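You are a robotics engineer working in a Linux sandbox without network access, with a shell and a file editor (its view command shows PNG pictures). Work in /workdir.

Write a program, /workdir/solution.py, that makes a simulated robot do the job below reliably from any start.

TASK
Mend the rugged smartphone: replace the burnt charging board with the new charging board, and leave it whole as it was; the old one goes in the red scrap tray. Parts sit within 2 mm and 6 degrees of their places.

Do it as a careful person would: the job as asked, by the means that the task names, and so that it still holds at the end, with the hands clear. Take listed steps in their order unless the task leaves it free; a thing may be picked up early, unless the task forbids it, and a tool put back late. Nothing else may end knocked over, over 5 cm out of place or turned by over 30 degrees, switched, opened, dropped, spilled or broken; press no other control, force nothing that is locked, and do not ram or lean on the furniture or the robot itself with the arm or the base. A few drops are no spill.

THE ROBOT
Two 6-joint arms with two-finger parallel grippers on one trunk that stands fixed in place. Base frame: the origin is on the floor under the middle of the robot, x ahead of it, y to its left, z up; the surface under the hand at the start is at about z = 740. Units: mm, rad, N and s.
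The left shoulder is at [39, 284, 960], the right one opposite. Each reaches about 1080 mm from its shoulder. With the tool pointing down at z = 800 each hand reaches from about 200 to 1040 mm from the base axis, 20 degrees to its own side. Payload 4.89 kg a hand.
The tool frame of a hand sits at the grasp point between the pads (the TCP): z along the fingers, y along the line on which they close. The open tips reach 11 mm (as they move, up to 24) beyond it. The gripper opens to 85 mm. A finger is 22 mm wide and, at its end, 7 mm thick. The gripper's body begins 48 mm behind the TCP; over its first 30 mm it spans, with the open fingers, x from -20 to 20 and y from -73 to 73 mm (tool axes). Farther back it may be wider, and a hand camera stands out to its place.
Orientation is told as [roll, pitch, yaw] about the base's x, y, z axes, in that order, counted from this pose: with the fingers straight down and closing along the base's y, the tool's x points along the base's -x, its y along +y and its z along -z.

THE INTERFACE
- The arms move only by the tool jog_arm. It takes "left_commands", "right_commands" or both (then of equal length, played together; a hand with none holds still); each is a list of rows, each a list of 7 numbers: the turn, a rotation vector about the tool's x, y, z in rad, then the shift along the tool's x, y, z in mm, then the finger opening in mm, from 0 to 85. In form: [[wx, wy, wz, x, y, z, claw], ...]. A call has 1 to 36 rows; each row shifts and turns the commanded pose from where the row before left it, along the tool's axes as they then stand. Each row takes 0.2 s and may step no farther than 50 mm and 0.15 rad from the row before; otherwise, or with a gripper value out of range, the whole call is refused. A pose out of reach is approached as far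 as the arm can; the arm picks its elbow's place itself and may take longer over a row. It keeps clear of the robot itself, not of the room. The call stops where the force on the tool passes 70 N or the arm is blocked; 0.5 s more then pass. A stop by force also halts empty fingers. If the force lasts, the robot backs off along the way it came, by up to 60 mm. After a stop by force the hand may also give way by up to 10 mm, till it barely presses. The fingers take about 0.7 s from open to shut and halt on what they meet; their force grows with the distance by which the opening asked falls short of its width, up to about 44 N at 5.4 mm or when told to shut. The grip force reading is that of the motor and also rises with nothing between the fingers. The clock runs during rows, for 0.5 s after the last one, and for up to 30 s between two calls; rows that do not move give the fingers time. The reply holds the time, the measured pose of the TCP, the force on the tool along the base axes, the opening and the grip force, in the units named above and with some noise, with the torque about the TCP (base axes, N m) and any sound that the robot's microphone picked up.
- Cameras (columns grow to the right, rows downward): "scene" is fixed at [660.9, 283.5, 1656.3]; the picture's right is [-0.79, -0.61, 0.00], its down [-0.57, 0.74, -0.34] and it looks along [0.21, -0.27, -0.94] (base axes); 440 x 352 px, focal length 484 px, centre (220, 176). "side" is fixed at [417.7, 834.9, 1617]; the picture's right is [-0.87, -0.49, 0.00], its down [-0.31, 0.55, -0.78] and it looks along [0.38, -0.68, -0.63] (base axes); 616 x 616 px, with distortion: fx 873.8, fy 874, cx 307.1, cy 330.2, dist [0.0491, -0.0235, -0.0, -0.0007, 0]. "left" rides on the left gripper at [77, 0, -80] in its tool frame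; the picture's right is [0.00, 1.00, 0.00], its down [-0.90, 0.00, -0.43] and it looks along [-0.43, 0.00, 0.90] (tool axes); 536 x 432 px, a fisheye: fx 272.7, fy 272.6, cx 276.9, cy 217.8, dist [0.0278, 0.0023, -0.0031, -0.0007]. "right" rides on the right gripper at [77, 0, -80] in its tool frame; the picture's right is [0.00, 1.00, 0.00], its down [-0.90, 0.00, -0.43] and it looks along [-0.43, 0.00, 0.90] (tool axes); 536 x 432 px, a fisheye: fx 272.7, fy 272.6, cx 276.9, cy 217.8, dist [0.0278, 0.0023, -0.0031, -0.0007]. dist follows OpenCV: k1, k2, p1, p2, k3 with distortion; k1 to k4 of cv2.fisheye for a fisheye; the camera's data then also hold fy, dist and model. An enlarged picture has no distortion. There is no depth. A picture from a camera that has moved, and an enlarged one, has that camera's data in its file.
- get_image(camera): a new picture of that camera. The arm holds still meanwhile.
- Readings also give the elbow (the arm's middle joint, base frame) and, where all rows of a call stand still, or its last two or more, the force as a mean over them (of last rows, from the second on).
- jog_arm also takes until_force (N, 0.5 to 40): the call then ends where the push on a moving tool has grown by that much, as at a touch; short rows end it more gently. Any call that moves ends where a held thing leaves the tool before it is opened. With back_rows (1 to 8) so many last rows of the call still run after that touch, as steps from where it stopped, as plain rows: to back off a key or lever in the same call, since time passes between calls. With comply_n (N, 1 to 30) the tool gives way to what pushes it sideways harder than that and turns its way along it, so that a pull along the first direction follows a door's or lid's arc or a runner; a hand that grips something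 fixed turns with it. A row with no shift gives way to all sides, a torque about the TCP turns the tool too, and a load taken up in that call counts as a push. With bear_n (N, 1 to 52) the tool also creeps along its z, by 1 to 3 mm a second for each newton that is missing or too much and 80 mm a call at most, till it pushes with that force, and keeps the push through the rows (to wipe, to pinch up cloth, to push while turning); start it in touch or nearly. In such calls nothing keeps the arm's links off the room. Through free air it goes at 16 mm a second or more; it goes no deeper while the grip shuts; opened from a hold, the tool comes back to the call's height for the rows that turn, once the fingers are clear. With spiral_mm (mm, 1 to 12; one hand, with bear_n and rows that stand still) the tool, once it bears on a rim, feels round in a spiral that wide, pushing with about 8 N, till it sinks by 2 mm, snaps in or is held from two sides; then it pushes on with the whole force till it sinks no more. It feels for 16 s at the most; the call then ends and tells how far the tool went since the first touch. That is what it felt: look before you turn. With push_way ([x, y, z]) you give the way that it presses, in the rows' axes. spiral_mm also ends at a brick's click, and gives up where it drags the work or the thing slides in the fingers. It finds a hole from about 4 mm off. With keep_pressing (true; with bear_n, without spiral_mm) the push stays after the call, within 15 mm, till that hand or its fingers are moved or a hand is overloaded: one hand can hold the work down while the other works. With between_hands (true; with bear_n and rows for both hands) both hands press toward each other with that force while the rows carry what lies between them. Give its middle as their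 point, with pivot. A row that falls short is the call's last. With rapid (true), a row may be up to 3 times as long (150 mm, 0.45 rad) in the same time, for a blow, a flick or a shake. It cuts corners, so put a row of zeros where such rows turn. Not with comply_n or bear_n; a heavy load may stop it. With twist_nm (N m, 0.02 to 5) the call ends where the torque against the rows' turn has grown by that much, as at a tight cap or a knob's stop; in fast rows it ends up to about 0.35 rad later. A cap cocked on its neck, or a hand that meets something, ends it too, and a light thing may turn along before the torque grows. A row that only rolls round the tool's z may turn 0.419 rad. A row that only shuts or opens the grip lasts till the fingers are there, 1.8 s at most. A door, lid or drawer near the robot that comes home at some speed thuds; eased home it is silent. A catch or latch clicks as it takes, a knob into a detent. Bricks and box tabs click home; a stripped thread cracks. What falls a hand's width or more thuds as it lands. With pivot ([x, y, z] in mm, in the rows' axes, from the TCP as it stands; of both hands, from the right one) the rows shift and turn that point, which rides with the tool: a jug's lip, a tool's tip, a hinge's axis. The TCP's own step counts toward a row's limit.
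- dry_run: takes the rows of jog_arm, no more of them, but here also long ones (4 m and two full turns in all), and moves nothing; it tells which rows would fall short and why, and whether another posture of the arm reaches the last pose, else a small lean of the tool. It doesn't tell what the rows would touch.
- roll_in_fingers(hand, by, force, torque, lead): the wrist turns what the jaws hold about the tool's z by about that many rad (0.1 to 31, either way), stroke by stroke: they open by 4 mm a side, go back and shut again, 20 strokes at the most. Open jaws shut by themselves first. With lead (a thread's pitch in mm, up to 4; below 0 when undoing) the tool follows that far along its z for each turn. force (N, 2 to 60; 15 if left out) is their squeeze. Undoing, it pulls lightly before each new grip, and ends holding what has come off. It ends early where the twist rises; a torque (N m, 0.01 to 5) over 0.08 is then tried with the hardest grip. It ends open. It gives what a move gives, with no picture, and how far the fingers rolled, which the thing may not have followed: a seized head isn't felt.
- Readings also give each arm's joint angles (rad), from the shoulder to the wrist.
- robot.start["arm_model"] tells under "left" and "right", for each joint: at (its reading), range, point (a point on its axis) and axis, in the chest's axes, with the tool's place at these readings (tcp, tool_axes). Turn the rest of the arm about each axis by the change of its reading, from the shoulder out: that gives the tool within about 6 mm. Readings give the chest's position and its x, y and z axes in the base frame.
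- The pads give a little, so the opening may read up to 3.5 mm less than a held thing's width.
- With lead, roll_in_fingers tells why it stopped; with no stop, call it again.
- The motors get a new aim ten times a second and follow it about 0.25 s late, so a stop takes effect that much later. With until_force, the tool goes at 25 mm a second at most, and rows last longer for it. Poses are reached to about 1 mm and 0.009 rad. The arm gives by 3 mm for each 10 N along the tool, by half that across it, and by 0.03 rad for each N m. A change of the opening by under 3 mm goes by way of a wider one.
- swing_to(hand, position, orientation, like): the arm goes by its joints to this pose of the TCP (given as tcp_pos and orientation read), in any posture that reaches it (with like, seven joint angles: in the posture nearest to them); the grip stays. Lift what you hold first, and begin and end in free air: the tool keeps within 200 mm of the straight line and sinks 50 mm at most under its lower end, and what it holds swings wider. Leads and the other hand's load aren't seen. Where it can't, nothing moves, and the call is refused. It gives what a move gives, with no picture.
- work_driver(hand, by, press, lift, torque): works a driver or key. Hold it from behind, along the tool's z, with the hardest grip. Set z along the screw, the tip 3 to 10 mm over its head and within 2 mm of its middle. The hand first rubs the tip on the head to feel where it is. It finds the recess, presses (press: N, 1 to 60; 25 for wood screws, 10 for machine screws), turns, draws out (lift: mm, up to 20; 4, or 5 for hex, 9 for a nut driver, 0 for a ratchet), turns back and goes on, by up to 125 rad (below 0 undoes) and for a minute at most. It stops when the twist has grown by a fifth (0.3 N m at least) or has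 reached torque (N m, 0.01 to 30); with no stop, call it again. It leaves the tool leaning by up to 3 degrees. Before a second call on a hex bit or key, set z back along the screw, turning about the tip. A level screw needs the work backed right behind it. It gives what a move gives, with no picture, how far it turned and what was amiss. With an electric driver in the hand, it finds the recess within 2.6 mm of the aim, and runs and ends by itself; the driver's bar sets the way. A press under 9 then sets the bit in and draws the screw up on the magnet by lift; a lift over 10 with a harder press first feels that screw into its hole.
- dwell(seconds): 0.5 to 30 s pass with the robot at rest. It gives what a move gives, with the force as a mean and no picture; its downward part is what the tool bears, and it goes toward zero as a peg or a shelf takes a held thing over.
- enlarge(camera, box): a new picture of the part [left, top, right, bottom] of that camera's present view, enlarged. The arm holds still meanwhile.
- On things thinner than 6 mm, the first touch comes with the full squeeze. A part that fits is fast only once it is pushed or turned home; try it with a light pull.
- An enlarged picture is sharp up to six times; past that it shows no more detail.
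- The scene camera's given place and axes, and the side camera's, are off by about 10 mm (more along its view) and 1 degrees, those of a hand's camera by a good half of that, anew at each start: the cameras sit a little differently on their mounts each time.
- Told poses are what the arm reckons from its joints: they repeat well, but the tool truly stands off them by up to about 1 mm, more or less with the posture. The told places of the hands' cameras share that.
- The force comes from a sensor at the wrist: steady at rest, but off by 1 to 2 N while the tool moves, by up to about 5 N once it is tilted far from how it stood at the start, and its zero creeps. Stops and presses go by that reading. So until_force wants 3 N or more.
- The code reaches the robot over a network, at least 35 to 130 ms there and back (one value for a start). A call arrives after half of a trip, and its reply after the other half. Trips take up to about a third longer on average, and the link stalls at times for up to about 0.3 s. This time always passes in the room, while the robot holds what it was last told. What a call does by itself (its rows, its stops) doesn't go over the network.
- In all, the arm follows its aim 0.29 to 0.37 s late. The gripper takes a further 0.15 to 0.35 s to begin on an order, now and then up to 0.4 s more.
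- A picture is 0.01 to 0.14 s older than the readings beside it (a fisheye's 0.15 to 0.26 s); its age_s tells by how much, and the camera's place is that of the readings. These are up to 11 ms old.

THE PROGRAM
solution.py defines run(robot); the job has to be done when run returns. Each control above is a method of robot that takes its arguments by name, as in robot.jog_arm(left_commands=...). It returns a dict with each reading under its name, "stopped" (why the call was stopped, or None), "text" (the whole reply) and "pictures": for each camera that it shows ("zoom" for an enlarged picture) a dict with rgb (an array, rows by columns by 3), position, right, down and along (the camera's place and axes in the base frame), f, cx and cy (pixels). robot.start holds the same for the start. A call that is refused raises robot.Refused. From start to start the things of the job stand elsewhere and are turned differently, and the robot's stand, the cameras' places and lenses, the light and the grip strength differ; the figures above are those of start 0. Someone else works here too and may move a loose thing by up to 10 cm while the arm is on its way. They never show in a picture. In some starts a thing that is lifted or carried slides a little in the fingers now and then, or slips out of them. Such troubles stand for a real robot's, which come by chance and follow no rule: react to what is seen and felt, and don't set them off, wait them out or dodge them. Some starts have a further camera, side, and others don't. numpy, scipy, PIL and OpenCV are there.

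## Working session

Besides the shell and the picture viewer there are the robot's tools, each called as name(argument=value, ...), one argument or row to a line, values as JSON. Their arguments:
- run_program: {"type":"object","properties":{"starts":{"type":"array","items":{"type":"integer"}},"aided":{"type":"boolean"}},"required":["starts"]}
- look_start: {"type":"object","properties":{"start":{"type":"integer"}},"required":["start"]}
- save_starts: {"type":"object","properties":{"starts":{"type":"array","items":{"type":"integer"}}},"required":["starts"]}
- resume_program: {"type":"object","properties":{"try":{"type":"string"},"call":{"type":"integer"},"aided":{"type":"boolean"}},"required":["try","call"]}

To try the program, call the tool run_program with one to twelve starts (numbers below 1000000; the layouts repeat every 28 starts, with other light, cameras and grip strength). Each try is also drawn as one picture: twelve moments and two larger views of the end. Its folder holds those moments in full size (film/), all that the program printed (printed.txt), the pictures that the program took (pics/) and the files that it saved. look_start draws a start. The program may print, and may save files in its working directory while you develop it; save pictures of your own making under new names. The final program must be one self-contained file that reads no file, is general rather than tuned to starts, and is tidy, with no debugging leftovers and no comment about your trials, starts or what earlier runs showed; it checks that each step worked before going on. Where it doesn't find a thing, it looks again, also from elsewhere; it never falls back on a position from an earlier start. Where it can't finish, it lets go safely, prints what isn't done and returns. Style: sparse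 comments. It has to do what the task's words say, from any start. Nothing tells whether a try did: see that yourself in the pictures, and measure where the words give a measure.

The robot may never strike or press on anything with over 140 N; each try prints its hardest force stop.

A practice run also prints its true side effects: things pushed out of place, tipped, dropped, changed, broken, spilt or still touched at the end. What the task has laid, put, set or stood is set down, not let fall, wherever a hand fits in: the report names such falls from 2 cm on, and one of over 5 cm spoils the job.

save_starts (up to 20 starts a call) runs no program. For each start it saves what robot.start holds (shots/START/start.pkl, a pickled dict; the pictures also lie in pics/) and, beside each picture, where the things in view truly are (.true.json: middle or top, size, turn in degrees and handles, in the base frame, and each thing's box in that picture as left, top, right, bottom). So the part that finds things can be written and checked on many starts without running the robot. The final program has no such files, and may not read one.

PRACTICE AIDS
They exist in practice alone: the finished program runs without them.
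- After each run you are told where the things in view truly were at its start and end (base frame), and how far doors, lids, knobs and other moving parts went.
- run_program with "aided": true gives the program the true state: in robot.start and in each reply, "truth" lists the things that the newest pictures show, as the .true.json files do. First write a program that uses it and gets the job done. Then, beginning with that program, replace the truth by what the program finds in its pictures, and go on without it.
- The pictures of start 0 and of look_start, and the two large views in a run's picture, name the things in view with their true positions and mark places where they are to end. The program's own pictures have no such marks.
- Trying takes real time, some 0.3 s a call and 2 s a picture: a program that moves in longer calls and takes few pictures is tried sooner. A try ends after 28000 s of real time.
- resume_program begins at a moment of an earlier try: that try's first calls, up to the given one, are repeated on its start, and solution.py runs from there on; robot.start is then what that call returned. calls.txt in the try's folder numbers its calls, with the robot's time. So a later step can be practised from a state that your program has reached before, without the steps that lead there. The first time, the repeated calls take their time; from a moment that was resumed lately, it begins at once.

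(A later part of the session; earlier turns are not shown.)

```bash
cd /workdir; cut -c1-190 runs/012_start18/printed.txt | head -40; echo; cut -c1-190 runs/013_start18/printed.txt | head -20; echo;  cut -c1-210 runs/011_start18/printed.txt | head -30; cut -c1-210 runs/010_start18/printed.txt | head -30
```

```text
tray: t=164.7 p=[850.9, -69.1, 769.8] e=[0.9, 0.9, 0.0] F=[0.1, 0.3, 0.7] open=26.0 gf=37.8 stop=stopped in row 6 (left hand): the force on the tool changed by as much 
over: t=172.8 p=[603.9, -9.2, 782.6] e=[0.9, 0.6, 0.3] F=[0.4, -0.3, 0.0] open=35.6 gf=0.0 stop= 
touch: t=176.0 p=[605.6, -9.6, 773.7] e=[1.5, -0.5, 0.1] F=[0.3, -0.2, 1.1] open=35.6 gf=0.1 stop=stopped in row 12 (left hand): the force on the tool changed by as muc 
[ 1.17149987 -0.72287043 -3.68326436]
up: t=176.9 p=[605.6, -9.4, 774.8] e=[1.5, -0.3, 0.4] F=[0.1, -0.5, 0.0] open=35.6 gf=0.1 stop= 
grip: t=178.2 p=[605.6, -9.4, 774.9] e=[1.5, -0.3, 0.5] F=[0.2, -0.7, 0.4] open=26.0 gf=37.7 stop= 
   T {'name': 'charging board', 'centre': [605.0, -9.0, 794.0], 'size': [26.0, 22.0, 5.0], 'yaw': -74.0, 'tilt': 0, 'foot_top_z': [791.0, 796.0]}
over: t=184.4 p=[688.3, 100.2, 791.6] e=[0.9, 0.3, -0.4] F=[0.4, 0.6, 0.2] open=26.0 gf=37.7 stop= 
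   T {'name': 'charging board', 'centre': [687.0, 100.0, 770.0], 'size': [26.0, 22.0, 5.0], 'yaw': -90.0, 'tilt': 0, 'foot_top_z': [768.0, 772.0]}
touch: t=186.4 p=[689.1, 100.6, 785.9] e=[1.7, 0.7, 0.0] F=[0.6, -0.2, 1.2] open=26.0 gf=38.1 stop=stopped in row 7 (left hand): the force on the tool changed by as much 
spiral: t=193.7 p=[688.4, 98.3, 785.9] e=[0.0, 0.0, 0.0] F=[0.8, 1.2, 0.0] open=26.0 gf=37.4 stop=stopped in row 2 (left hand): it sank and bears again, or is held from ['the left tool went 
time_s: 193.7
left_tcp_pos: [688.4, 98.3, 785.9]
left_orientation: [0.01, -0.302, 0.0]
left_force: [0.8, 1.2, 0.0]
left_mean force: [-0.18, 0.98, 7.76]
left_moment: [0.01, 0.02, -0.06]
left_opening: 26.0
left_gripper_force: 37.4
left_joint angles: [0.318, 0.705, 0.0, 1.716, 2.705, 1.674, 0.305]
left_elbow: [319.8, 327.0, 1284.0]
right_tcp_pos: [536.5, -161.5, 1031.3]
right_orientation: [0.0, 0.0, 
board touch: t=194.9 p=[688.4, 98.4, 785.8] e=[0.0, 0.1, 0.0] F=[0.2, 0.4, 0.9] open=26.0 gf=38.0 stop=stopped in row 3 (left hand): the force on the tool changed by as much 
 s3: t=198.6 p=[688.6, 99.0, 785.7] e=[0.2, 0.7, 5.9] F=[-2.3, 3.8, 13.2] open=26.0 gf=37.8 stop= ['heard: snap']
 s9: t=204.1 p=[688.7, 98.9, 784.9] e=[0.3, 0.6, 14.1] F=[-6.3, 3.7, 28.7] open=26.0 gf=38.1 stop= 
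 relax: t=205.0 p=[689.0, 99.1, 785.4] e=[0.3, 0.2, 0.5] F=[-1.3, -0.7, 1.4] open=26.0 gf=38.4 stop= 
 tug: t=205.9 p=[689.7, 99.0, 786.4] e=[1.0, 0.1, 0.3] F=[0.0, -1.5, -0.5] open=26.0 gf=37.6 stop= 
   T {'name': 'charging board', 'centre': [688.0, 100.0, 762.0], 'size': [26.0, 22.0, 5.0], 'yaw': -90.0, 'tilt': 0, 'foot_top_z': [760.0, 765.0]}
grip: t=215.9 p=[693.7, 246.2, 765.0] e=[0.1, 0.6, 0.2] F=[-0.3, 0.0, 0.2] open=26.0 gf=37.8 stop= 
speaker touch: t=224.1 p=[694.7, 99.7, 788.6] e=[1.2, 0.6, 0.0] F=[1.0, 0.6, 0.0] open=26.0 gf=37.3 stop=stopped in row 7 (left hand): the force on the tool changed by as much ['heard: snap'
 s9: t=233.2 p=[694.8, 99.6, 788.5] e=[1.3, 0.5, 14.9] F=[-7.3, 3.7, 30.8] open=26.0 gf=37.9 stop= 
 relax: t=234.1 p=[694.8, 99.7, 788.6] e=[0.0, 0.1, 0.1] F=[-2.1, -0.2, 1.4] open=26.0 gf=37.8 stop= 
 tug: t=235.0 p=[694.8, 99.7, 788.6] e=[0.0, 0.1, -1.1] F=[-1.7, -0.9, -1.3] open=26.0 gf=38.2 stop= 
   T {'name': 'loudspeaker', 'centre': [684.0, 100.0, 766.0], 'size': [26.0, 12.0, 5.0], 'yaw': -90.0, 'tilt': 0, 'foot_top_z': [764.0, 769.0]}
grip: t=244.9 p=[730.9, 201.2, 764.6] e=[0.7, 0.5, 0.3] F=[0.4, 0.6, 0.4] open=9.9 gf=37.6 stop= 
cable touch: t=250.9 p=[730.4, 94.7, 789.3] e=[1.6, 0.1, 0.0] F=[1.5, -0.9, -0.1] open=9.9 gf=37.7 stop=stopped in row 6 (left hand): the force on the tool changed by as much ['heard: snap']
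 s9: t=260.0 p=[730.2, 94.7, 789.2] e=[1.4, 0.1, 14.9] F=[-3.6, 2.0, 27.8] open=9.9 gf=37.8 stop= 
 relax: t=260.9 p=[730.4, 94.7, 789.3] e=[0.2, 0.0, 0.1] F=[-2.0, -0.8, -1.0] open=9.9 gf=38.1 stop= 
 tug: t=261.8 p=[730.4, 94.7, 789.3] e=[0.2, 0.0, -1.1] F=[-2.0, -1.0, -3.1] open=9.9 gf=37.9 stop= 

over: t=188.1 p=[688.7, 99.8, 791.4] e=[0.2, -0.1, 0.5] F=[0.5, 0.1, 0.1] open=26.0 gf=37.7  
touch 3: t=190.0 p=[689.6, 100.0, 786.4] e=[1.1, 0.1, 0.0] F=[-0.1, 0.3, 0.6] open=26.0 gf=37.5 the force on the tool cha 
 up: t=191.0 p=[689.4, 100.3, 787.2] e=[0.9, 0.4, 0.0] F=[0.4, 0.4, -0.1] open=26.0 gf=37.9  
 up: t=191.9 p=[689.5, 100.3, 787.4] e=[1.0, 0.4, -0.6] F=[0.4, -0.1, 0.0] open=26.0 gf=37.7  
 up: t=192.8 p=[689.7, 100.0, 788.3] e=[1.2, 0.1, -0.5] F=[0.4, -0.2, -0.6] open=26.0 gf=38.2  
 up: t=193.7 p=[689.6, 100.1, 789.3] e=[1.1, 0.2, -0.3] F=[0.4, -0.2, -0.9] open=26.0 gf=37.9  
over: t=197.3 p=[689.0, 99.8, 792.0] e=[-0.0, 0.3, -0.1] F=[0.1, 0.8, -0.8] open=26.0 gf=37.8  
touch 8: t=199.7 p=[689.6, 99.9, 785.9] e=[0.6, 0.4, 0.0] F=[0.1, 0.0, 1.2] open=26.0 gf=37.4 the force on the tool cha 
 up: t=200.6 p=[689.6, 99.9, 786.0] e=[0.6, 0.4, -0.7] F=[-0.1, -0.2, 0.8] open=26.0 gf=37.7  
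 up: t=201.5 p=[689.4, 100.0, 787.0] e=[0.4, 0.5, -0.5] F=[-0.1, -0.3, 0.1] open=26.0 gf=37.6  
 up: t=202.4 p=[689.4, 99.7, 788.3] e=[0.4, 0.2, 0.0] F=[-0.2, 0.1, 0.2] open=26.0 gf=38.2  
 up: t=203.3 p=[689.5, 100.1, 789.1] e=[0.5, 0.6, 0.0] F=[0.3, -0.1, -0.1] open=26.0 gf=37.8  
over: t=207.0 p=[688.7, 99.6, 791.3] e=[0.3, -0.1, -0.2] F=[0.4, 0.3, 0.1] open=26.0 gf=37.8  
touch 15: t=209.7 p=[688.9, 99.8, 786.0] e=[0.5, 0.1, 0.0] F=[0.3, -0.3, 0.7] open=26.0 gf=38.0 the force on the tool cha 
 up: t=210.6 p=[688.8, 99.9, 786.0] e=[0.4, 0.2, -0.8] F=[-0.4, -0.4, 0.1] open=26.0 gf=37.9  
 up: t=211.5 p=[688.8, 100.0, 786.9] e=[0.4, 0.3, -0.7] F=[-0.2, 0.0, 0.4] open=26.0 gf=37.8  
 up: t=212.4 p=[688.8, 100.1, 788.1] e=[0.4, 0.4, -0.3] F=[-0.2, 0.0, 0.1] open=26.0 gf=37.8  
 up: t=213.3 p=[688.8, 100.1, 788.9] e=[0.4, 0.4, -0.3] F=[0.2, 0.3, -0.5] open=26.0 gf=37.9  
over: t=216.1 p=[688.9, 100.1, 791.5] e=[0.6, 0.9, -0.9] F=[0.2, -0.4, -0.4] open=26.0 gf=37.7  
touch: t=218.1 p=[688.7, 99.5, 786.0] e=[0.4, 0.3, 0.0] F=[-0.8, 0.4, 1.3] open=26.0 gf=37.7 the force on the tool cha 

0 0
s: t=161.6 p=[689.6, 100.0, 788.4] e=[0.8, 0.2, -0.2] F=[0.6, 0.0, 0.2] open=26.0 gf=37.5 stop= 
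s: t=162.6 p=[689.6, 100.2, 787.5] e=[0.8, 0.4, 0.4] F=[0.6, -0.1, 0.1] open=26.0 gf=38.4 stop= 
s: t=163.5 p=[689.6, 100.1, 786.2] e=[0.8, 0.3, 0.6] F=[0.1, 0.2, 1.2] open=26.0 gf=37.6 stop= 
s: t=164.4 p=[689.6, 100.1, 786.0] e=[0.8, 0.3, 1.9] F=[-0.4, 0.5, 4.3] open=26.0 gf=37.4 stop= 
s: t=165.3 p=[689.6, 100.1, 785.9] e=[0.8, 0.3, 3.3] F=[-1.1, 0.9, 6.8] open=26.0 gf=37.9 stop= 
s: t=166.3 p=[689.5, 100.1, 785.9] e=[0.7, 0.3, 4.8] F=[-2.3, 1.6, 10.9] open=26.0 gf=38.2 stop= 
s: t=167.2 p=[689.5, 100.1, 785.9] e=[0.7, 0.3, 6.3] F=[-3.0, 1.7, 12.9] open=26.0 gf=37.5 stop= 
   T {'name': 'burnt charging board', 'centre': [688.0, 100.0, 762.0], 'size': [26.0, 22.0, 5.0], 'yaw': -90.0, 'tilt': 0, 'foot_top_z': [760.0, 765.0]}
up: t=169.2 p=[689.1, 100.2, 790.9] e=[0.3, 0.4, 0.3] F=[0.2, -0.6, -0.7] open=26.0 gf=38.3 stop= 
1.2 0
s: t=173.7 p=[691.2, 101.2, 789.1] e=[0.4, 0.9, 0.5] F=[-0.1, 0.1, -0.6] open=26.0 gf=37.0 stop= 
s: t=174.7 p=[691.1, 101.2, 788.6] e=[0.3, 0.9, 1.5] F=[0.0, 0.4, 1.5] open=26.0 gf=38.0 stop= 
s: t=175.6 p=[691.0, 101.2, 788.6] e=[0.2, 0.9, 3.0] F=[-0.3, 0.6, 4.2] open=26.0 gf=37.7 stop= 
s: t=176.5 p=[690.9, 101.2, 788.6] e=[0.1, 0.9, 4.5] F=[-1.8, 0.8, 7.8] open=26.0 gf=37.8 stop= 
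s: t=177.4 p=[690.8, 101.1, 788.5] e=[-0.0, 0.8, 5.9] F=[-2.2, 0.8, 10.1] open=26.0 gf=38.0 stop= 
s: t=178.3 p=[690.7, 101.0, 788.4] e=[-0.1, 0.7, 7.3] F=[-2.5, 1.1, 12.2] open=26.0 gf=38.5 stop= 
s: t=179.2 p=[690.6, 100.9, 788.3] e=[-0.2, 0.6, 8.7] F=[-3.2, 1.3, 16.1] open=26.0 gf=38.0 stop= 
   T {'name': 'burnt charging board', 'centre': [689.0, 101.0, 765.0], 'size': [26.0, 22.0, 5.0], 'yaw': -90.0, 'tilt': 0, 'foot_top_z': [762.0, 767.0]}
up: t=181.2 p=[690.5, 100.6, 791.3] e=[-0.3, 0.3, 0.7] F=[0.2, -0.2, -0.7] open=26.0 gf=37.4 stop= 
0 1.3
s: t=186.0 p=[690.5, 101.7, 789.0] e=[0.5, 0.3, 1.2] F=[0.9, 0.0, 0.8] open=26.0 gf=38.2 stop= 
s: t=186.9 p=[690.5, 101.6, 788.9] e=[0.5, 0.2, 2.6] F=[0.9, -0.3, 2.9] open=26.0 gf=37.7 stop= 
s: t=187.8 p=[690.4, 101.5, 788.8] e=[0.4, 0.1, 4.0] F=[1.2, -2.3, 6.4] open=26.0 gf=38.0 stop= 
s: t=188.8 p=[690.3, 101.4, 788.6] e=[0.3, 0.0, 5.3] F=[0.8, -2.2, 8.5] open=26.0 gf=37.9 stop= 
s: t=189.7 p=[690.2, 101.1, 788.5] e=[0.2, -0.3, 6.7] F=[0.4, -1.6, 9.9] open=26.0 gf=38.1 stop= 
s: t=190.6 p=[690.2, 100.6, 788.0] e=[0.2, -0.8, 7.7] F=[-0.1, -2.0, 13.0] open=26.0 gf=38.1 stop= 
s: t=191.5 p=[690.2, 100.4, 787.6] e=[0.2, -1.0, 8.8] F=[-3.4, -2.2, 16.2] open=26.0 gf=37.8 stop= 
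   T {'name': 'burnt charging board', 'centre': [689.0, 100.0, 764.0], 'size': [26.0, 22.0, 5.0], 'yaw': -90.0, 'tilt': 0, 'foot_top_z': [762.0, 766.0]}
up: t=193.7 p=[689.8, 101.9, 791.1] e=[-0.2, 0.5, 1.3] F=[0.5, -0.1, -0.7] open=26.0 gf=37.9 stop= 
over: t=137.6 p=[690.3, 100.1, 792.1] e=[0.6, 0.1, 0.2] F=[0.0, -0.5, -0.5] M=[0.07, -0.02, -0.01] open=31.9 gf=0.1 stop= 
touch: t=140.4 p=[690.3, 99.9, 784.6] e=[0.8, -0.1, -0.0] F=[0.2, -0.5, 0.5] M=[-0.1, 0.0, -0.06] open=31.6 gf=0.2 stop=stopped in row 11 (left hand): the force on the tool changed by as muc 
[ 0.85423156 -0.1        -1.98326436]
up: t=141.4 p=[689.6, 100.6, 785.6] e=[0.1, 0.6, 0.2] F=[0.1, -1.7, 0.6] M=[-0.1, 0.02, -0.05] open=31.6 gf=0.1 stop= 
grip: t=142.9 p=[689.6, 100.4, 786.1] e=[0.1, 0.4, 0.7] F=[0.0, -0.4, 1.2] M=[-0.18, 0.02, -0.06] open=26.0 gf=37.1 stop= 
pull: t=143.8 p=[689.8, 100.3, 786.1] e=[0.3, 0.3, -0.8] F=[0.5, 0.3, -2.3] M=[-0.15, 0.01, -0.07] open=26.0 gf=38.0 stop= 
pull: t=144.7 p=[689.7, 100.3, 788.4] e=[0.2, 0.3, -0.0] F=[0.4, -0.7, -0.9] M=[0.07, 0.01, 0.0] open=26.0 gf=37.6 stop= 
pull: t=145.7 p=[689.4, 100.2, 790.0] e=[-0.1, 0.2, 0.1] F=[0.4, -0.1, -0.4] M=[0.01, 0.04, -0.01] open=26.0 gf=38.4 stop= 
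pull: t=146.6 p=[689.5, 100.3, 791.4] e=[-0.0, 0.3, -0.0] F=[0.1, 0.3, -0.8] M=[-0.04, -0.02, -0.04] open=26.0 gf=37.7 stop= 
   T {'name': 'burnt charging board', 'centre': [688.0, 101.0, 798.0], 'size': [26.0, 22.0, 5.0], 'yaw': -90.0, 'tilt': 0, 'foot_top_z': [796.0, 801.0]}
over 0 0: t=158.9 p=[689.6, 100.0, 792.3] e=[-0.4, -0.3, -0.1] F=[0.2, 0.0, -0.5] M=[0.01, 0.04, -0.01] open=26.0 gf=37.4 stop= 
touch: t=161.1 p=[690.2, 100.3, 787.7] e=[0.2, -0.0, 0.0] F=[0.6, -0.4, 0.3] M=[-0.01, 0.1, -0.03] open=26.0 gf=37.3 stop=stopped in row 8 (left hand): the force on the tool changed by as much 
[ 0.6 -0.1  1.6]
press: t=162.9 p=[689.7, 100.0, 786.1] e=[-0.3, -0.3, 0.0] F=[0.2, -0.1, 1.3] M=[0.01, 0.09, -0.03] open=26.0 gf=37.9 stop=stopped in row 6 (left hand): the force on the tool changed by as much 
[ 0.1 -0.4  0. ]
pull: t=164.6 p=[690.1, 101.0, 795.8] e=[0.1, 0.7, -0.3] F=[0.1, 0.2, -0.8] M=[-0.02, 0.0, -0.06] open=26.0 gf=37.6 stop= 
over 1 0: t=168.3 p=[691.2, 101.0, 792.6] e=[-0.1, 0.8, 0.1] F=[-0.3, 0.0, 0.3] M=[0.0, -0.03, -0.02] open=26.0 gf=38.7 stop= 
touch: t=170.0 p=[690.8, 100.8, 788.5] e=[-0.5, 0.6, 0.0] F=[0.0, -0.2, 0.3] M=[0.02, 0.05, -0.02] open=26.0 gf=38.1 stop=stopped in row 6 (left hand): the force on the tool changed by as much 
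[1.2 0.4 2.4]
press: t=172.0 p=[690.5, 100.5, 788.1] e=[-0.8, 0.3, 0.0] F=[-0.8, -0.2, -0.2] M=[-0.02, 0.03, -0.03] open=26.0 gf=37.9 stop=stopped in row 7 (left hand): the force on the tool changed by as much 
[0.9 0.1 2. ]
pull: t=173.7 p=[691.1, 101.1, 798.2] e=[-0.2, 0.9, 0.1] F=[-0.6, -0.1, -0.9] M=[0.03, -0.11, -0.03] open=26.0 gf=38.0 stop= 
over 0 1: t=174.6 p=[689.7, 101.7, 791.9] e=[0.1, 0.3, -0.2] F=[0.5, 0.3, 0.1] M=[-0.03, 0.08, -0.05] open=26.0 gf=37.3 stop= 
touch: t=176.4 p=[689.8, 101.7, 788.9] e=[0.2, 0.3, 0.0] F=[0.6, -0.8, 0.2] M=[-0.01, 0.03, -0.02] open=26.0 gf=37.9 stop=stopped in row 6 (left hand): the force on the tool changed by as much 
[0.2 1.3 2.8]
press: t=178.7 p=[690.1, 100.7, 788.1] e=[0.5, -0.7, 0.0] F=[1.2, -0.9, 0.5] M=[-0.05, 0.07, -0.03] open=26.0 gf=37.9 stop=stopped in row 8 (left hand): the force on the tool changed by as much 
[0.5 0.3 2. ]
pull: t=180.4 p=[689.3, 102.1, 797.8] e=[-0.3, 0.7, -0.3] F=[0.0, 0.1, -0.8] M=[-0.02, -0.03, -0.06] open=26.0 gf=37.5 stop= 
over -1.5 0: t=184.1 p=[687.8, 99.9, 791.7] e=[0.1, 0.4, -0.3] F=[0.0, 0.3, 0.2] M=[-0.04, 0.01, -0.05] open=26.0 gf=37.9 stop= 
touch: t=186.1 p=[688.6, 99.7, 788.3] e=[0.9, 0.2, 0.0] F=[1.7, -0.2, 0.5] M=[-0.02, 0.06, -0.01] open=26.0 gf=37.4 stop=stopped in row 7 (left hand): the force on the tool changed by as much 
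```

```bash
cd /workdir; cat > dev/m.py <<'E'
import math

import cv2
import numpy as np
from scipy.ndimage import gaussian_filter1d
from scipy.spatial.transform import Rotation

inv, norm = np.linalg.inv, np.linalg.norm
DOWN = np.diag([-1.0, 1.0, -1.0, 1.0])


def shift(x=0.0, y=0.0, z=0.0):
    T = np.eye(4)
    T[:3, 3] = x, y, z
    return T


def turn(x=0.0, y=0.0, z=0.0):
    T = np.eye(4)
    T[:3, :3] = cv2.Rodrigues(np.array([x, y, z], float))[0]
    return T


def spin(T):
    return Rotation.from_matrix(T[:3, :3]).as_rotvec()


def heading(T):
    return math.atan2(-T[0, 1], T[1, 1])


def apply(T, points):
    return points @ T[:3, :3].T + T[:3, 3]


def tip(opening):
    return np.interp(opening, [0, 15, 30, 45, 60, 85], [24.2, 24.5, 23.6, 21.9, 19.0, 11.1])


class Hand:
    def __init__(self, robot, side):
        self.robot, self.side = robot, side
        self.heard = []
        self.read(robot.start)
        self.aim, self.claw = self.pose.copy(), min(85.0, self.opening)
        model = robot.start['arm_model'][side]
        points, n, z = np.array(model['point']), np.array(model['axis'][1]), np.array(model['tool_axes'][2])
        wrist = points[6] + z * ((points[5] - points[6]) @ z)
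        self.base = points[0] + robot.start['chest position']
        self.span = sum(norm(np.cross(points[b] - points[a], n)) for a, b in ((1, 3), (3, 4)))
        self.length, self.link = norm(model['tcp'] - wrist), norm(wrist - points[5])
        self.offset = (wrist - points[0]) @ n

    def read(self, reply):
        self.reply = reply
        self.pose = np.eye(4)
        self.pose[:3, :3] = Rotation.from_euler('xyz', reply[self.side + '_orientation']).as_matrix() @ DOWN[:3, :3]
        self.pose[:3, 3] = reply[self.side + '_tcp_pos']
        self.force = np.array(reply[self.side + '_force'])
        self.opening = reply[self.side + '_opening']
        self.stopped = reply.get('stopped') or ''
        self.heard += [line for line in reply.get('text', '').split('\n') if line.startswith('heard')]

    def slack(self, T):
        """How many mm the arm could still stretch at this tool pose."""
        w = T[:3, 3] - self.length * T[:3, 2] - self.base
        a = math.atan2(w[1], w[0]) - math.asin(np.clip(self.offset / math.hypot(w[0], w[1]), -1, 1))
        n = np.array([-math.sin(a), math.cos(a), 0])
        link = np.cross(T[:3, 2], n)
        return self.span - 9 - norm(w - self.offset * n - self.link * link / norm(link))

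    def play(self, rows, **options):
        self.read(self.robot.jog_arm(**{self.side + '_commands': rows}, **options))
        self.claw = rows[-1][6]
        for row in rows:
            self.aim = self.aim @ shift(*row[3:6]) @ turn(*row[:3])
        off = inv(self.aim) @ self.pose
        if self.stopped or options or norm(off[:3, 3]) > 2.5 or norm(spin(off)) > 0.02:
            self.aim = self.pose.copy()
        return not self.stopped

    def move(self, *goals, step=45.0, claw=None, rest=0, **options):
        claw = float(self.claw if claw is None else claw)
        rows, T = [], self.aim
        for goal in goals:
            w, d = spin(inv(T) @ goal), goal[:3, 3] - T[:3, 3]
            n = max(1, math.ceil(norm(d) / step), math.ceil(norm(w) / 0.14))
            for i in range(n):
                rows.append([float(v) for v in (*w / n, *(T @ turn(*w * i / n))[:3, :3].T @ d / n, claw)])
            T = goal
        rows += [[0.0] * 6 + [claw]] * rest
        return all(self.play(rows[i:i + 36], **options) for i in range(0, len(rows), 36))

    def grip(self, claw):
        self.play([[0.0] * 6 + [float(claw)]])

    def rise(self, height, step=45.0, **options):
        return self.move(shift(z=height) @ self.aim, step=step, **options)

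    def centre(self, goal, within=0.3):
        """The arm lands up to 1 mm off; it steps aside and comes back until it stands true."""
        for k in range(10):
            miss = goal[:3, 3] - self.pose[:3, 3]
            twist = spin(goal @ inv(self.pose))
            if norm(miss[:2]) < within + 0.03 * k and norm(twist) < 0.007 + 0.001 * k:
                break
            T = turn(*twist * (abs(twist) > 0.0045)) @ self.aim
            T[:3, 3] = self.aim[:3, 3] + 0.7 * miss
            self.move(shift(2 * math.cos(2.4 * k), 2 * math.sin(2.4 * k), 2) @ T, T)
        return k
E
cat > dev/a1.py <<'E'


CAM = np.array([77, 0, -80.0]); AX = np.array([[0, 1, 0], [-0.903, 0, -0.43], [-0.43, 0, 0.903]])


def run(robot):
    import pickle
    H = Hand(robot, 'left')
    log = []
    state = dict(truth=robot.start['truth'])

    def say(tag, *a):
        print(tag, H.reply['time_s'], H.pose[:3, 3].round(1).tolist(), H.force.tolist(), H.opening, H.stopped.split(': ')[-1][:28], [h[7:] for h in H.heard] or '', *a)
        H.heard.clear()

    def shot(tag, point=None, size=60):
        if point is None:
            r = robot.get_image(camera='left'); pic = r['pictures']['left']
        else:
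            v = AX @ (apply(inv(H.pose), np.array(point, float)) - CAM)
            th = math.atan2(math.hypot(v[0], v[1]), v[2]); k = 272.7 * th * (1 + 0.0278 * th * th) / math.hypot(v[0], v[1])
            u, w, h = 276.9 + k * v[0], 217.8 + k * v[1], 272.7 * size / norm(v) / 2
            r = robot.enlarge(camera='left', box=[int(max(0, u - h)), int(max(0, w - h)), int(min(536, u + h)), int(min(432, w + h))]); pic = r['pictures']['zoom']
        state['truth'] = r['truth']
        pic = dict(pic); pic['rgb'] = cv2.imencode('.png', pic['rgb'])[1]
        log.append(dict(tag=tag, pic=pic, T=H.pose.copy(), opening=H.opening, truth=r['truth']))

    def true(name, near=None, truth=None):
        c = [t for t in truth or state['truth'] if t['name'] == name]
        if not c: return None
        return min(c, key=lambda t: norm(np.subtract(t.get('centre', t.get('top'))[:2], near[:2]))) if near is not None else c[0]

    def tpose(t, dz=0):
        return shift(*t['centre'][:2], t['foot_top_z'][0] + dz) @ turn(z=math.radians(t['yaw'] + 90))

    def grasp(corner, lean, width):
        return shift(corner[0], 0, corner[1]) @ turn(y=-lean) @ DOWN @ shift(-11, 0, -tip(width))

    def travel(T, z=822, **kw):
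        a, b = H.aim.copy(), T.copy()
        a[2, 3] = max(a[2, 3], min(z, 822)); b[2, 3] = max(z, T[2, 3])
        return H.move(a, b, T, **kw)

    def held(tag, name, G):
        P = H.pose @ inv(G)
        shot(tag + ' ' + name, P[:3, 3] + [0, 0, 3], 170 if 'cover' in name else 100 if 'cable' in name else 60)
        t = true(name, P[:3, 3])
        if t:
            e = np.array([*t['centre'][:2], t['foot_top_z'][0] + (6 if 'guard' in name else 0)]) - P[:3, 3]
            if norm(e) > 1.6 or t['tilt'] > 1: say('!! SLID ' + tag + name, e.round(1), t)

    def pick(name, P, G, width, gap):
        T = P @ G
        V = shift(z=50) @ T
        while H.slack(V) < 0: V = shift(*-H.pose[:2, 3] / 300, 0) @ V
        travel(V, claw=max(gap, 45), rest=3)
        shot('look ' + name, P[:3, 3] + [0, 0, 3], 170 if 'cover' in name else 110 if 'cable' in name else 70)
        t = true(name, P[:3, 3])
        if t and norm(np.subtract(t['centre'][:2], P[:2, 3])) > 2:
            say('!! MOVED ' + name, P[:3, 3], t)
            if t['tilt'] > 5: raise RuntimeError
            return pick(name, tpose(t, 6 if 'guard' in name else 0), G, width, gap)
        H.move(shift(z=12) @ T, claw=gap)
        k = H.centre(shift(z=12) @ T)
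        H.move(shift(z=T[2, 3] - H.pose[2, 3]) @ H.aim, step=2, until_force=3)
        e = H.pose[:3, 3] - T[:3, 3]; st = H.stopped
        H.grip(0)
        say('grip ' + name, k, e.round(1), 'TOUCH' if st else '')
        G = inv(P) @ H.pose
        H.rise(6, step=1.5); H.rise(max(10, 816 - H.pose[2, 3]), rest=3, step=15)
        if abs(H.opening - width) > 1.5: say('!! LOST'); shot('lost'); print(state['truth']); raise RuntimeError
        held('lifted', name, G)
        return G

    def place(name, P, G, width, gap, snap=False):
        T = P @ G
        travel(shift(z=12) @ T, z=816, rest=3)
        if abs(H.opening - width) > 1.5 or H.stopped: say('!! LOST'); shot('lost'); print(true(name, H.pose[:3, 3])); raise RuntimeError
        held('over', name, G)
        for n in range(5):
            k = H.centre(shift(z=12) @ T)
            H.move(shift(z=T[2, 3] + 3 - H.pose[2, 3]) @ H.aim, step=2, until_force=3)
            if not H.stopped: H.rise(-7, step=1, until_force=3)
            e = H.pose[:3, 3] - T[:3, 3]
            say('down ' + name, k, e.round(1))
            if e[2] < 0.9: break
            H.move(shift(z=12) @ T)
        H.grip(gap); H.rise(14, step=5)
        V = shift(z=45) @ T
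        while H.slack(V) < 0: V = shift(*-H.pose[:2, 3] / 300, 0) @ V
        H.move(V, rest=3, claw=max(gap, 45))
        shot('after ' + name, P[:3, 3] + [0, 0, 3], 170 if 'cover' in name else 110 if 'cable' in name else 70)
        t = true(name, P[:3, 3])
        if H.heard or not t or norm(np.subtract(t['centre'][:2], P[:2, 3])) > 1.5 or t['tilt']: say('after', t)

    try:
        T0 = robot.start['truth']
        X, Y = true('rugged phone frame')['centre'][:2]
        phone = shift(X, Y, 740)
        H.move(shift(X - 60, Y - 60, 1000) @ DOWN, rest=3); shot('high')
        T1 = state['truth'] + T0
        for tag, p, yaw in [('y90', [0, 0, 850], 1.57), ('y-90', [0, 0, 850], -1.57), ('l', [-10, 60, 850], 0), ('r', [-10, -50, 850], 0)]:
            H.move(shift(X + p[0], Y + p[1], p[2]) @ turn(z=yaw) @ DOWN, rest=3); shot('cal ' + tag, [X, Y, 775], 150)
        H.move(shift(X, Y, 815) @ DOWN, claw=0, rest=3); H.rise(-20, step=1, until_force=3); say('touch')
        log.append(dict(tag='touch', T=H.pose.copy())); H.rise(15)
        block = true('pin block', truth=T1)['centre']; rest = true('cover rest', truth=T1)['centre']
        corners = [(60.2, -23.2), (60.2, 23.2), (-60.2, -23.2), (-60.2, 23.2)]
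        plans = []
        for (cx, cy), dy in zip(corners, (60, 20, -20, -60)):
            seat = phone @ shift(cx, cy, 32)
            for lean, yaw in [(l, y) for l in np.radians(np.arange(0, 41, 2)) for y in np.radians([0, -15, -30, -40])]:
                G = grasp((-11 + 6 * min(1, lean / 0.4), 1.0 - 0.5 * min(1, lean / 0.4)), lean, 15)
                hole = shift(block[0], block[1] + dy, 750) @ turn(z=yaw)
                if min(H.slack(shift(z=20) @ seat @ G), H.slack(shift(z=40) @ hole @ G)) > 0: break
            print('lean', round(math.degrees(lean)), round(math.degrees(yaw)))
            plans.append((seat, hole, G))
        V = shift(block[0] - 40, block[1] + 20, 850) @ turn(z=-0.3) @ turn(y=-0.3) @ DOWN
        while H.slack(V) < 0: V = shift(-3, 1, 0) @ V
        travel(V, claw=85, rest=3); shot('block', block, 190)
        for seat, hole, G in plans:
            place('corner guard', hole, pick('corner guard', seat, G, 14.8, 26), 14.8, 26)
        others = [true(n, truth=T1) for n in ('charging board', 'scrap tray')]
        tray = true('red scrap tray', truth=T1)
        jobs = [('back cover', phone @ shift(0, 0, 29), shift(rest[0], rest[1], 751), grasp((-11, 4), 0, 36), 36, 50),
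                ('link cable', phone @ shift(-7, -5, 25), phone @ shift(-7, 100, 0.3), grasp((-11, 0.2), 0, 10), 9.9, 20),
                ('loudspeaker', phone @ shift(-53.3, 0, 24), phone @ shift(-20, 145, 0.3), grasp((-0.7, 1), 0, 26), 26, 30)]
        for name, seat, park, G, width, gap in jobs:
            place(name, park, pick(name, seat, G, width, gap), width, gap)
        seat, GB = phone @ shift(-49, 0, 20), grasp((-2, -0.2), 0.3, 26)
        G = pick('burnt charging board', seat, GB, 26, 32)
        for lean, yaw in [(l, y) for l in np.radians(np.arange(0, 25, 2)) for y in np.radians([0, -15, -30, -40])]:
            P = shift(*tray['top']) @ turn(z=yaw) @ shift(-5 * (lean > 0), 0, 11 * math.sin(lean)) @ turn(y=-lean)
            if H.slack(shift(z=40) @ P @ G) > 0: break
        print('tray lean', round(math.degrees(lean)), round(math.degrees(yaw)))
        place('burnt charging board', P, G, 26, 32)
        place('charging board', seat, pick('charging board', tpose(others[0]), GB, 26, 34), 26, 30)
        for name, seat, park, G, width, gap in jobs[::-1]:
            place(name, seat, pick(name, park, G, width, gap), width, gap)
        for seat, hole, G in plans[::-1]:
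            place('corner guard', seat, pick('corner guard', hole, G, 14.8, 26), 14.8, 26)
        H.move(shift(X - 60, Y - 60, 1000) @ DOWN, rest=3); shot('end')
    except RuntimeError:
        H.rise(60, rest=3, claw=85); shot('fail')
    finally:
        pickle.dump(dict(log=log, truth=T0, X=X, Y=Y), open('data.pkl', 'wb'))
E
cat dev/m.py dev/a1.py > solution.py; grep -h -o '"name": "[^"]*"' runs/008_start18/pics/*.json 2>/dev/null | sort | uniq -c; grep -h -o "'name': '[^']*'" runs/0*/printed.txt | sort | uniq -c
```

```text
      5 'name': 'back cover'
      7 'name': 'burnt charging board'
      3 'name': 'camera module'
      6 'name': 'charging board'
     28 'name': 'corner guard'
      1 'name': 'cover rest'
      1 'name': 'leaflet'
      5 'name': 'link cable'
      5 'name': 'loudspeaker'
      2 'name': 'main board'
      2 'name': 'phone battery'
      3 'name': 'pin block'
      3 'name': 'red scrap tray'
      3 'name': 'rugged phone frame'
      2 'name': 'scrap tray'
      2 'name': 'spares rest'
      1 'name': 'yellow lead'
      1 'name': 'yellow small plug'
```

run_program(
  starts=[0,3],
  aided=true,
)

```text
start 0: the program ran to its end; ended at 138 s after 93 calls; force stops 0; side effects: none; picture: runs/019_start0/film.png
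truly, at the start (base frame, mm): charging board middle [736.0, -25.0, 753.0], turned -55.0 degrees; back cover middle [787.0, 100.0, 774.0], turned -90.0 degrees; rugged phone frame middle [787.0, 100.0, 763.0], turned -90.0 degrees; camera module middle [828.0, 112.0, 768.0], turned -90.0 degrees; corner guard middle [847.0, 123.0, 774.0], turned -90.0 degrees; corner guard middle [847.0, 77.0, 774.0], turned -90.0 degrees; corner guard middle [727.0, 123.0, 774.0], turned -90.0 degrees; corner guard middle [727.0, 77.0, 774.0], turned -90.0 degrees; red scrap tray top [912.0, -70.0, 744.0], turned -90.0 degrees; spares rest middle [736.0, -25.0, 745.0], turned -55.0 degrees; yellow lead middle [681.0, -467.0, 742.0]; pin block middle [822.0, -90.0, 745.0], turned -90.0 degrees; cover rest middle [747.0, 345.0, 745.0], turned -90.0 degrees; yellow small plug middle [799.0, -444.0, 744.0], turned -90.0 degrees; yellow wide plug middle [799.0, -492.0, 744.0], turned -90.0 degrees
truly, at the end (base frame, mm): charging board middle [736.0, -25.0, 753.0], turned -55.0 degrees; back cover middle [787.0, 100.0, 774.0], turned -90.0 degrees; rugged phone frame middle [787.0, 100.0, 763.0], turned -90.0 degrees; main board middle [826.0, 100.0, 761.0], turned -90.0 degrees; camera module middle [828.0, 112.0, 768.0], turned -90.0 degrees; corner guard middle [822.0, -70.0, 751.0], turned -90.0 degrees; corner guard middle [822.0, -30.0, 751.0], turned -90.0 degrees; corner guard middle [737.0, 84.0, 780.0], turned 120.0 degrees; corner guard middle [823.0, -110.0, 751.0], turned -105.0 degrees; red scrap tray top [912.0, -70.0, 744.0], turned -90.0 degrees; pin block middle [822.0, -90.0, 745.0], turned -90.0 degrees; spares rest middle [736.0, -25.0, 745.0], turned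 -55.0 degrees; scrap tray middle [912.0, -70.0, 752.0], turned -90.0 degrees; leaflet middle [1104.0, 49.0, 873.0], turned -98.0 degrees; loan phone middle [926.0, -405.0, 773.0], turned -90.0 degrees; yellow small plug middle [799.0, -444.0, 744.0], turned -90.0 degrees
touch 24.7 [786.8, 99.8, 803.2] [0.2, 0.3, 0.5] 0.0 the force on the tool change 
lean 0 0
lean 0 0
lean 4 -15
lean 10 -15
grip corner guard 37.4 [847.7, 76.5, 797.6] [0.0, -0.4, 0.3] 14.7   0 [ 0.5 -0.1  0.1] 
down corner guard 49.8 [822.3, -30.5, 775.2] [0.2, 0.4, 0.7] 14.7 the force on the tool change ['pop'] 2 [-0.2 -0.2 -0.4]
grip corner guard 68.3 [847.6, 123.2, 797.4] [0.2, -1.1, 0.3] 14.7   4 [ 0.4  0.2 -0.2] 
down corner guard 81.1 [822.1, -70.1, 774.9] [0.8, 0.0, 0.8] 14.7 the force on the tool change ['pop'] 2 [-0.3 -0.1 -0.5]
grip corner guard 99.2 [725.9, 76.6, 797.7] [0.0, -2.3, 0.2] 14.7   4 [-0.2  0.3 -0.4] 
down corner guard 112.0 [821.3, -110.2, 775.5] [0.7, 0.3, 1.2] 14.7 the force on the tool change ['pop'] 2 [ 0.2 -0.2 -0.2]
grip corner guard 130.1 [724.9, 123.3, 799.2] [0.3, -0.1, 0.2] 14.7  ['pop'] 4 [0.  0.2 0.3] 
!! LOST 135.8 [803.9, -91.5, 817.5] [-1.4, 3.4, 0.8] 0.0 the held thing left the tool 
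{'name': 'corner guard', 'centre': [823.0, -110.0, 751.0], 'size': [15.0, 15.0, 15.0], 'yaw': -105.0, 'tilt': 0, 'foot_top_z': [744.0, 759.0]}

start 3: the program ran to its end; ended at 497 s after 364 calls; force stops 0; side effects: none; picture: runs/019_start3/film.png
truly, at the start (base frame, mm): charging board middle [775.0, -98.0, 753.0], turned -127.0 degrees; back cover middle [837.0, 50.0, 774.0], turned -90.0 degrees; rugged phone frame middle [837.0, 50.0, 763.0], turned -90.0 degrees; camera module middle [878.0, 62.0, 768.0], turned -90.0 degrees; corner guard middle [897.0, 73.0, 774.0], turned -90.0 degrees; corner guard middle [897.0, 27.0, 774.0], turned -90.0 degrees; corner guard middle [777.0, 73.0, 774.0], turned -90.0 degrees; corner guard middle [777.0, 27.0, 774.0], turned -90.0 degrees; red scrap tray top [962.0, -120.0, 744.0], turned -90.0 degrees; spares rest middle [775.0, -98.0, 745.0], turned -127.0 degrees; pin block middle [872.0, -140.0, 745.0], turned -90.0 degrees; cover rest middle [797.0, 295.0, 745.0], turned -90.0 degrees; scrap tray middle [962.0, -120.0, 752.0], turned -90.0 degrees; yellow lead middle [731.0, -517.0, 742.0]
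truly, at the end (base frame, mm): charging board middle [788.0, 50.0, 762.0], turned -90.0 degrees; back cover middle [837.0, 50.0, 774.0], turned -90.0 degrees; rugged phone frame middle [837.0, 50.0, 763.0], turned -90.0 degrees; main board middle [876.0, 50.0, 761.0], turned -90.0 degrees; camera module middle [878.0, 62.0, 768.0], turned -90.0 degrees; corner guard middle [897.0, 73.0, 774.0], turned -90.0 degrees; corner guard middle [897.0, 27.0, 774.0], turned -90.0 degrees; corner guard middle [777.0, 73.0, 775.0], turned -90.0 degrees; corner guard middle [777.0, 27.0, 774.0], turned -90.0 degrees; burnt charging board middle [957.0, -118.0, 746.0], turned -119.0 degrees; red scrap tray top [962.0, -120.0, 744.0], turned -90.0 degrees; spares rest middle [775.0, -98.0, 745.0], turned -127.0 degrees; pin block middle [872.0, -140.0, 745.0], turned -90.0 degrees; scrap tray middle [962.0, -120.0, 752.0], turned -90.0 degrees; leaflet middle [1122.0, -7.0, 873.0], turned -90.0 degrees; cover rest middle [797.0, 295.0, 745.0], turned -90.0 degrees
1.7] [1.8, 0.2, 2.0] 26.0 the force on the tool change  8 [-0.3  0.1 -0.8]
grip charging board 257.9 [775.5, -98.6, 777.1] [1.0, 0.2, 0.6] 26.0   4 [-0.7  0.2  0.2] 
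down charging board 267.7 [789.1, 49.9, 786.4] [-0.2, 0.2, 1.6] 26.0 the force on the tool change  0 [0.3 0.1 0.3]
grip loudspeaker 281.0 [827.1, 195.4, 765.5] [0.1, 0.5, 0.4] 26.0   1 [-0.3  0.5  0.2] 
down loudspeaker 291.9 [793.6, 49.8, 789.1] [-1.9, -0.6, -0.6] 26.0 the force on the tool change ['snap'] 1 [-0.2 -0.6 -0.1]
grip link cable 307.5 [830.0, 149.5, 764.9] [-0.7, 0.2, 0.5] 10.0   3 [ 0.  -0.5 -0.1] 
down link cable 322.8 [829.7, 44.7, 789.8] [-1.5, -0.3, -0.6] 10.0 the force on the tool change ['snap'] 5 [-0.3  0.2  0.2]
grip back cover 337.9 [797.3, 294.8, 778.7] [-0.5, 0.3, 0.2] 36.0   2 [ 0.3 -0.2  0.6] 
down back cover 350.5 [837.5, 49.7, 796.9] [-0.5, 0.7, 0.7] 36.0 the force on the tool change  2 [ 0.2 -0.1  0.2]
grip corner guard 364.6 [865.8, -196.6, 777.1] [0.1, 0.4, 0.0] 14.8   1 [-0.2  0.  -0.2] 
down corner guard 379.3 [769.5, 73.1, 801.2] [0.4, -0.5, 0.3] 14.8 the force on the tool change ['snap'] 4 [-0.2  0.1  2.1]
down corner guard 383.3 [769.6, 72.9, 801.0] [-0.3, -0.2, -0.3] 14.8 the force on the tool change ['pop', 'snap'] 0 [-0.1 -0.1  1.9]
down corner guard 391.1 [769.4, 73.0, 801.2] [0.8, 0.0, 1.4] 14.8 the force on the tool change ['pop', 'snap'] 3 [-0.3 -0.   2.1]
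down corner guard 399.7 [769.3, 73.0, 801.4] [0.2, -0.2, 0.4] 14.8 the force on the tool change ['pop', 'snap'] 4 [-0.4 -0.   2.3]
down corner guard 403.7 [769.6, 73.0, 801.3] [-0.2, 0.2, -0.5] 14.8 the force on the tool change ['pop', 'snap'] 0 [-0.1 -0.   2.2]
after 409.1 [769.8, 73.1, 844.7] [0.0, 0.6, -0.2] 44.9  ['pop'] {'name': 'corner guard', 'centre': [777.0, 73.0, 775.0], 'size': [15.0, 15.0, 15.0], 'yaw': -90.0, 'tilt': 0, 'foot_top_z': [768.0, 783.0]}
grip corner guard 417.6 [868.7, -157.9, 777.1] [0.4, -0.4, 0.2] 14.8   0 [ 0.4 -0.  -0.5] 
down corner guard 430.9 [773.0, 26.6, 799.7] [1.0, -1.6, -0.9] 14.8 the force on the tool change ['snap'] 3 [ 0.1 -0.4  0.6]
grip corner guard 448.9 [869.6, -118.4, 777.1] [-0.2, -0.2, 0.3] 14.8   5 [ 0.5  0.8 -0. ] 
down corner guard 460.0 [894.2, 73.0, 799.4] [-0.2, -2.9, -0.2] 14.8 the force on the tool change ['snap'] 1 [-0.3 -1.1  0.3]
grip corner guard 473.3 [870.0, -79.0, 776.7] [0.0, 0.0, 0.3] 14.8   1 [-0.3  0.5 -0.1] 
down corner guard 489.7 [895.0, 26.5, 799.0] [0.2, -1.0, -1.1] 14.8 the force on the tool change ['snap'] 6 [-0.  -0.7  0.3]
```

```bash
cd /workdir; for s in 0 3; do cut -c1-200 runs/019_start$s/printed.txt; echo; done
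```

```text
touch 24.7 [786.8, 99.8, 803.2] [0.2, 0.3, 0.5] 0.0 the force on the tool change 
lean 0 0
lean 0 0
lean 4 -15
lean 10 -15
grip corner guard 37.4 [847.7, 76.5, 797.6] [0.0, -0.4, 0.3] 14.7   0 [ 0.5 -0.1  0.1] 
down corner guard 49.8 [822.3, -30.5, 775.2] [0.2, 0.4, 0.7] 14.7 the force on the tool change ['pop'] 2 [-0.2 -0.2 -0.4]
grip corner guard 68.3 [847.6, 123.2, 797.4] [0.2, -1.1, 0.3] 14.7   4 [ 0.4  0.2 -0.2] 
down corner guard 81.1 [822.1, -70.1, 774.9] [0.8, 0.0, 0.8] 14.7 the force on the tool change ['pop'] 2 [-0.3 -0.1 -0.5]
grip corner guard 99.2 [725.9, 76.6, 797.7] [0.0, -2.3, 0.2] 14.7   4 [-0.2  0.3 -0.4] 
down corner guard 112.0 [821.3, -110.2, 775.5] [0.7, 0.3, 1.2] 14.7 the force on the tool change ['pop'] 2 [ 0.2 -0.2 -0.2]
grip corner guard 130.1 [724.9, 123.3, 799.2] [0.3, -0.1, 0.2] 14.7  ['pop'] 4 [0.  0.2 0.3] 
!! LOST 135.8 [803.9, -91.5, 817.5] [-1.4, 3.4, 0.8] 0.0 the held thing left the tool 
{'name': 'corner guard', 'centre': [823.0, -110.0, 751.0], 'size': [15.0, 15.0, 15.0], 'yaw': -105.0, 'tilt': 0, 'foot_top_z': [744.0, 759.0]}

touch 25.1 [836.3, 49.3, 803.2] [-0.2, 0.1, 0.8] 0.0 the force on the tool change 
lean 10 -15
lean 16 -15
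lean 22 -30
lean 28 -30
grip corner guard 38.2 [895.6, 26.7, 798.2] [-0.3, -2.2, 0.9] 14.8   1 [ 0.2  0.4 -0.6] 
down corner guard 49.9 [870.4, -79.6, 776.1] [-0.2, 0.5, 1.7] 14.8 the force on the tool change ['pop'] 2 [-0.   0.1 -0.1]
grip corner guard 64.6 [893.9, 73.4, 799.5] [0.2, 0.5, 0.9] 14.8  ['pop'] 2 [-0.2  0.2  0.4] 
down corner guard 77.8 [868.9, -119.1, 777.2] [0.6, 0.2, 1.8] 14.8 the force on the tool change  3 [ 0.  -0.1 -0.3]
grip corner guard 90.1 [772.8, 26.5, 799.3] [0.4, -0.5, 1.3] 14.8   0 [ 0.3 -0.2 -0.1] 
down corner guard 100.0 [868.4, -158.1, 776.9] [1.1, 0.2, 1.5] 14.8 the force on the tool change ['pop'] 0 [ 0.   0.2 -0.4]
grip corner guard 112.4 [770.2, 72.9, 799.1] [0.6, -0.7, 1.3] 14.8   0 [ 0.3 -0.2 -0.1] 
down corner guard 129.5 [866.2, -196.7, 776.5] [1.1, 0.1, 1.7] 14.8 the force on the tool change ['pop'] 6 [ 0.1  0.3 -0.6]
grip back cover 144.1 [837.4, 49.8, 795.5] [0.1, 0.2, 0.9] 36.0   1 [ 0.4 -0.1 -0.5] 
down back cover 157.4 [797.4, 294.5, 777.0] [-0.1, -0.2, 1.1] 36.0 the force on the tool change  3 [ 0.  -0.3 -0.5]
grip link cable 170.4 [830.3, 44.6, 789.6] [-0.3, -0.6, 0.4] 10.0   0 [ 0.3 -0.1  0.1] 
down link cable 183.1 [830.6, 149.7, 765.0] [-0.4, 0.0, 1.4] 10.0 the force on the tool change ['pop'] 3 [0.3 0.1 0.1]
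grip loudspeaker 195.6 [794.2, 49.8, 789.3] [0.3, -1.2, 1.3] 26.0   0 [0.2 0.  0.4] 
down loudspeaker 206.4 [827.7, 195.0, 765.5] [-0.1, 0.1, 1.1] 26.0 the force on the tool change ['pop'] 1 [ 0.2  0.2 -0.1]
grip burnt charging board 221.4 [789.2, 49.2, 785.9] [-0.3, -1.3, 1.7] 26.0   2 [-0.3 -0.2 -0.8] 
tray lean 20 -30
!! SLID overburnt charging board 227.7 [951.7, -113.9, 784.7] [1.3, 0.0, 0.8] 26.0   [-0.8 -0.1 -2.9] {'name': 'burnt charging board', 'centre': [958.0, -117.0, 763.0], 'size': [26.0, 22.0, 5.0], 'yaw
down burnt charging board 240.9 [950.3, -114.2, 771.7] [1.8, 0.2, 2.0] 26.0 the force on the tool change  8 [-0.3  0.1 -0.8]
grip charging board 257.9 [775.5, -98.6, 777.1] [1.0, 0.2, 0.6] 26.0   4 [-0.7  0.2  0.2] 
down charging board 267.7 [789.1, 49.9, 786.4] [-0.2, 0.2, 1.6] 26.0 the force on the tool change  0 [0.3 0.1 0.3]
grip loudspeaker 281.0 [827.1, 195.4, 765.5] [0.1, 0.5, 0.4] 26.0   1 [-0.3  0.5  0.2] 
down loudspeaker 291.9 [793.6, 49.8, 789.1] [-1.9, -0.6, -0.6] 26.0 the force on the tool change ['snap'] 1 [-0.2 -0.6 -0.1]
grip link cable 307.5 [830.0, 149.5, 764.9] [-0.7, 0.2, 0.5] 10.0   3 [ 0.  -0.5 -0.1] 
down link cable 322.8 [829.7, 44.7, 789.8] [-1.5, -0.3, -0.6] 10.0 the force on the tool change ['snap'] 5 [-0.3  0.2  0.2]
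grip back cover 337.9 [797.3, 294.8, 778.7] [-0.5, 0.3, 0.2] 36.0   2 [ 0.3 -0.2  0.6] 
down back cover 350.5 [837.5, 49.7, 796.9] [-0.5, 0.7, 0.7] 36.0 the force on the tool change  2 [ 0.2 -0.1  0.2]
grip corner guard 364.6 [865.8, -196.6, 777.1] [0.1, 0.4, 0.0] 14.8   1 [-0.2  0.  -0.2] 
down corner guard 379.3 [769.5, 73.1, 801.2] [0.4, -0.5, 0.3] 14.8 the force on the tool change ['snap'] 4 [-0.2  0.1  2.1]
down corner guard 383.3 [769.6, 72.9, 801.0] [-0.3, -0.2, -0.3] 14.8 the force on the tool change ['pop', 'snap'] 0 [-0.1 -0.1  1.9]
down corner guard 391.1 [769.4, 73.0, 801.2] [0.8, 0.0, 1.4] 14.8 the force on the tool change ['pop', 'snap'] 3 [-0.3 -0.   2.1]
down corner guard 399.7 [769.3, 73.0, 801.4] [0.2, -0.2, 0.4] 14.8 the force on the tool change ['pop', 'snap'] 4 [-0.4 -0.   2.3]
down corner guard 403.7 [769.6, 73.0, 801.3] [-0.2, 0.2, -0.5] 14.8 the force on the tool change ['pop', 'snap'] 0 [-0.1 -0.   2.2]
after 409.1 [769.8, 73.1, 844.7] [0.0, 0.6, -0.2] 44.9  ['pop'] {'name': 'corner guard', 'centre': [777.0, 73.0, 775.0], 'size': [15.0, 15.0, 15.0], 'yaw': -90.0, 'tilt': 0, 'foot_top_z': [768.0, 783.
grip corner guard 417.6 [868.7, -157.9, 777.1] [0.4, -0.4, 0.2] 14.8   0 [ 0.4 -0.  -0.5] 
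down corner guard 430.9 [773.0, 26.6, 799.7] [1.0, -1.6, -0.9] 14.8 the force on the tool change ['snap'] 3 [ 0.1 -0.4  0.6]
grip corner guard 448.9 [869.6, -118.4, 777.1] [-0.2, -0.2, 0.3] 14.8   5 [ 0.5  0.8 -0. ] 
down corner guard 460.0 [894.2, 73.0, 799.4] [-0.2, -2.9, -0.2] 14.8 the force on the tool change ['snap'] 1 [-0.3 -1.1  0.3]
grip corner guard 473.3 [870.0, -79.0, 776.7] [0.0, 0.0, 0.3] 14.8   1 [-0.3  0.5 -0.1] 
down corner guard 489.7 [895.0, 26.5, 799.0] [0.2, -1.0, -1.1] 14.8 the force on the tool change ['snap'] 6 [-0.  -0.7  0.3]
```

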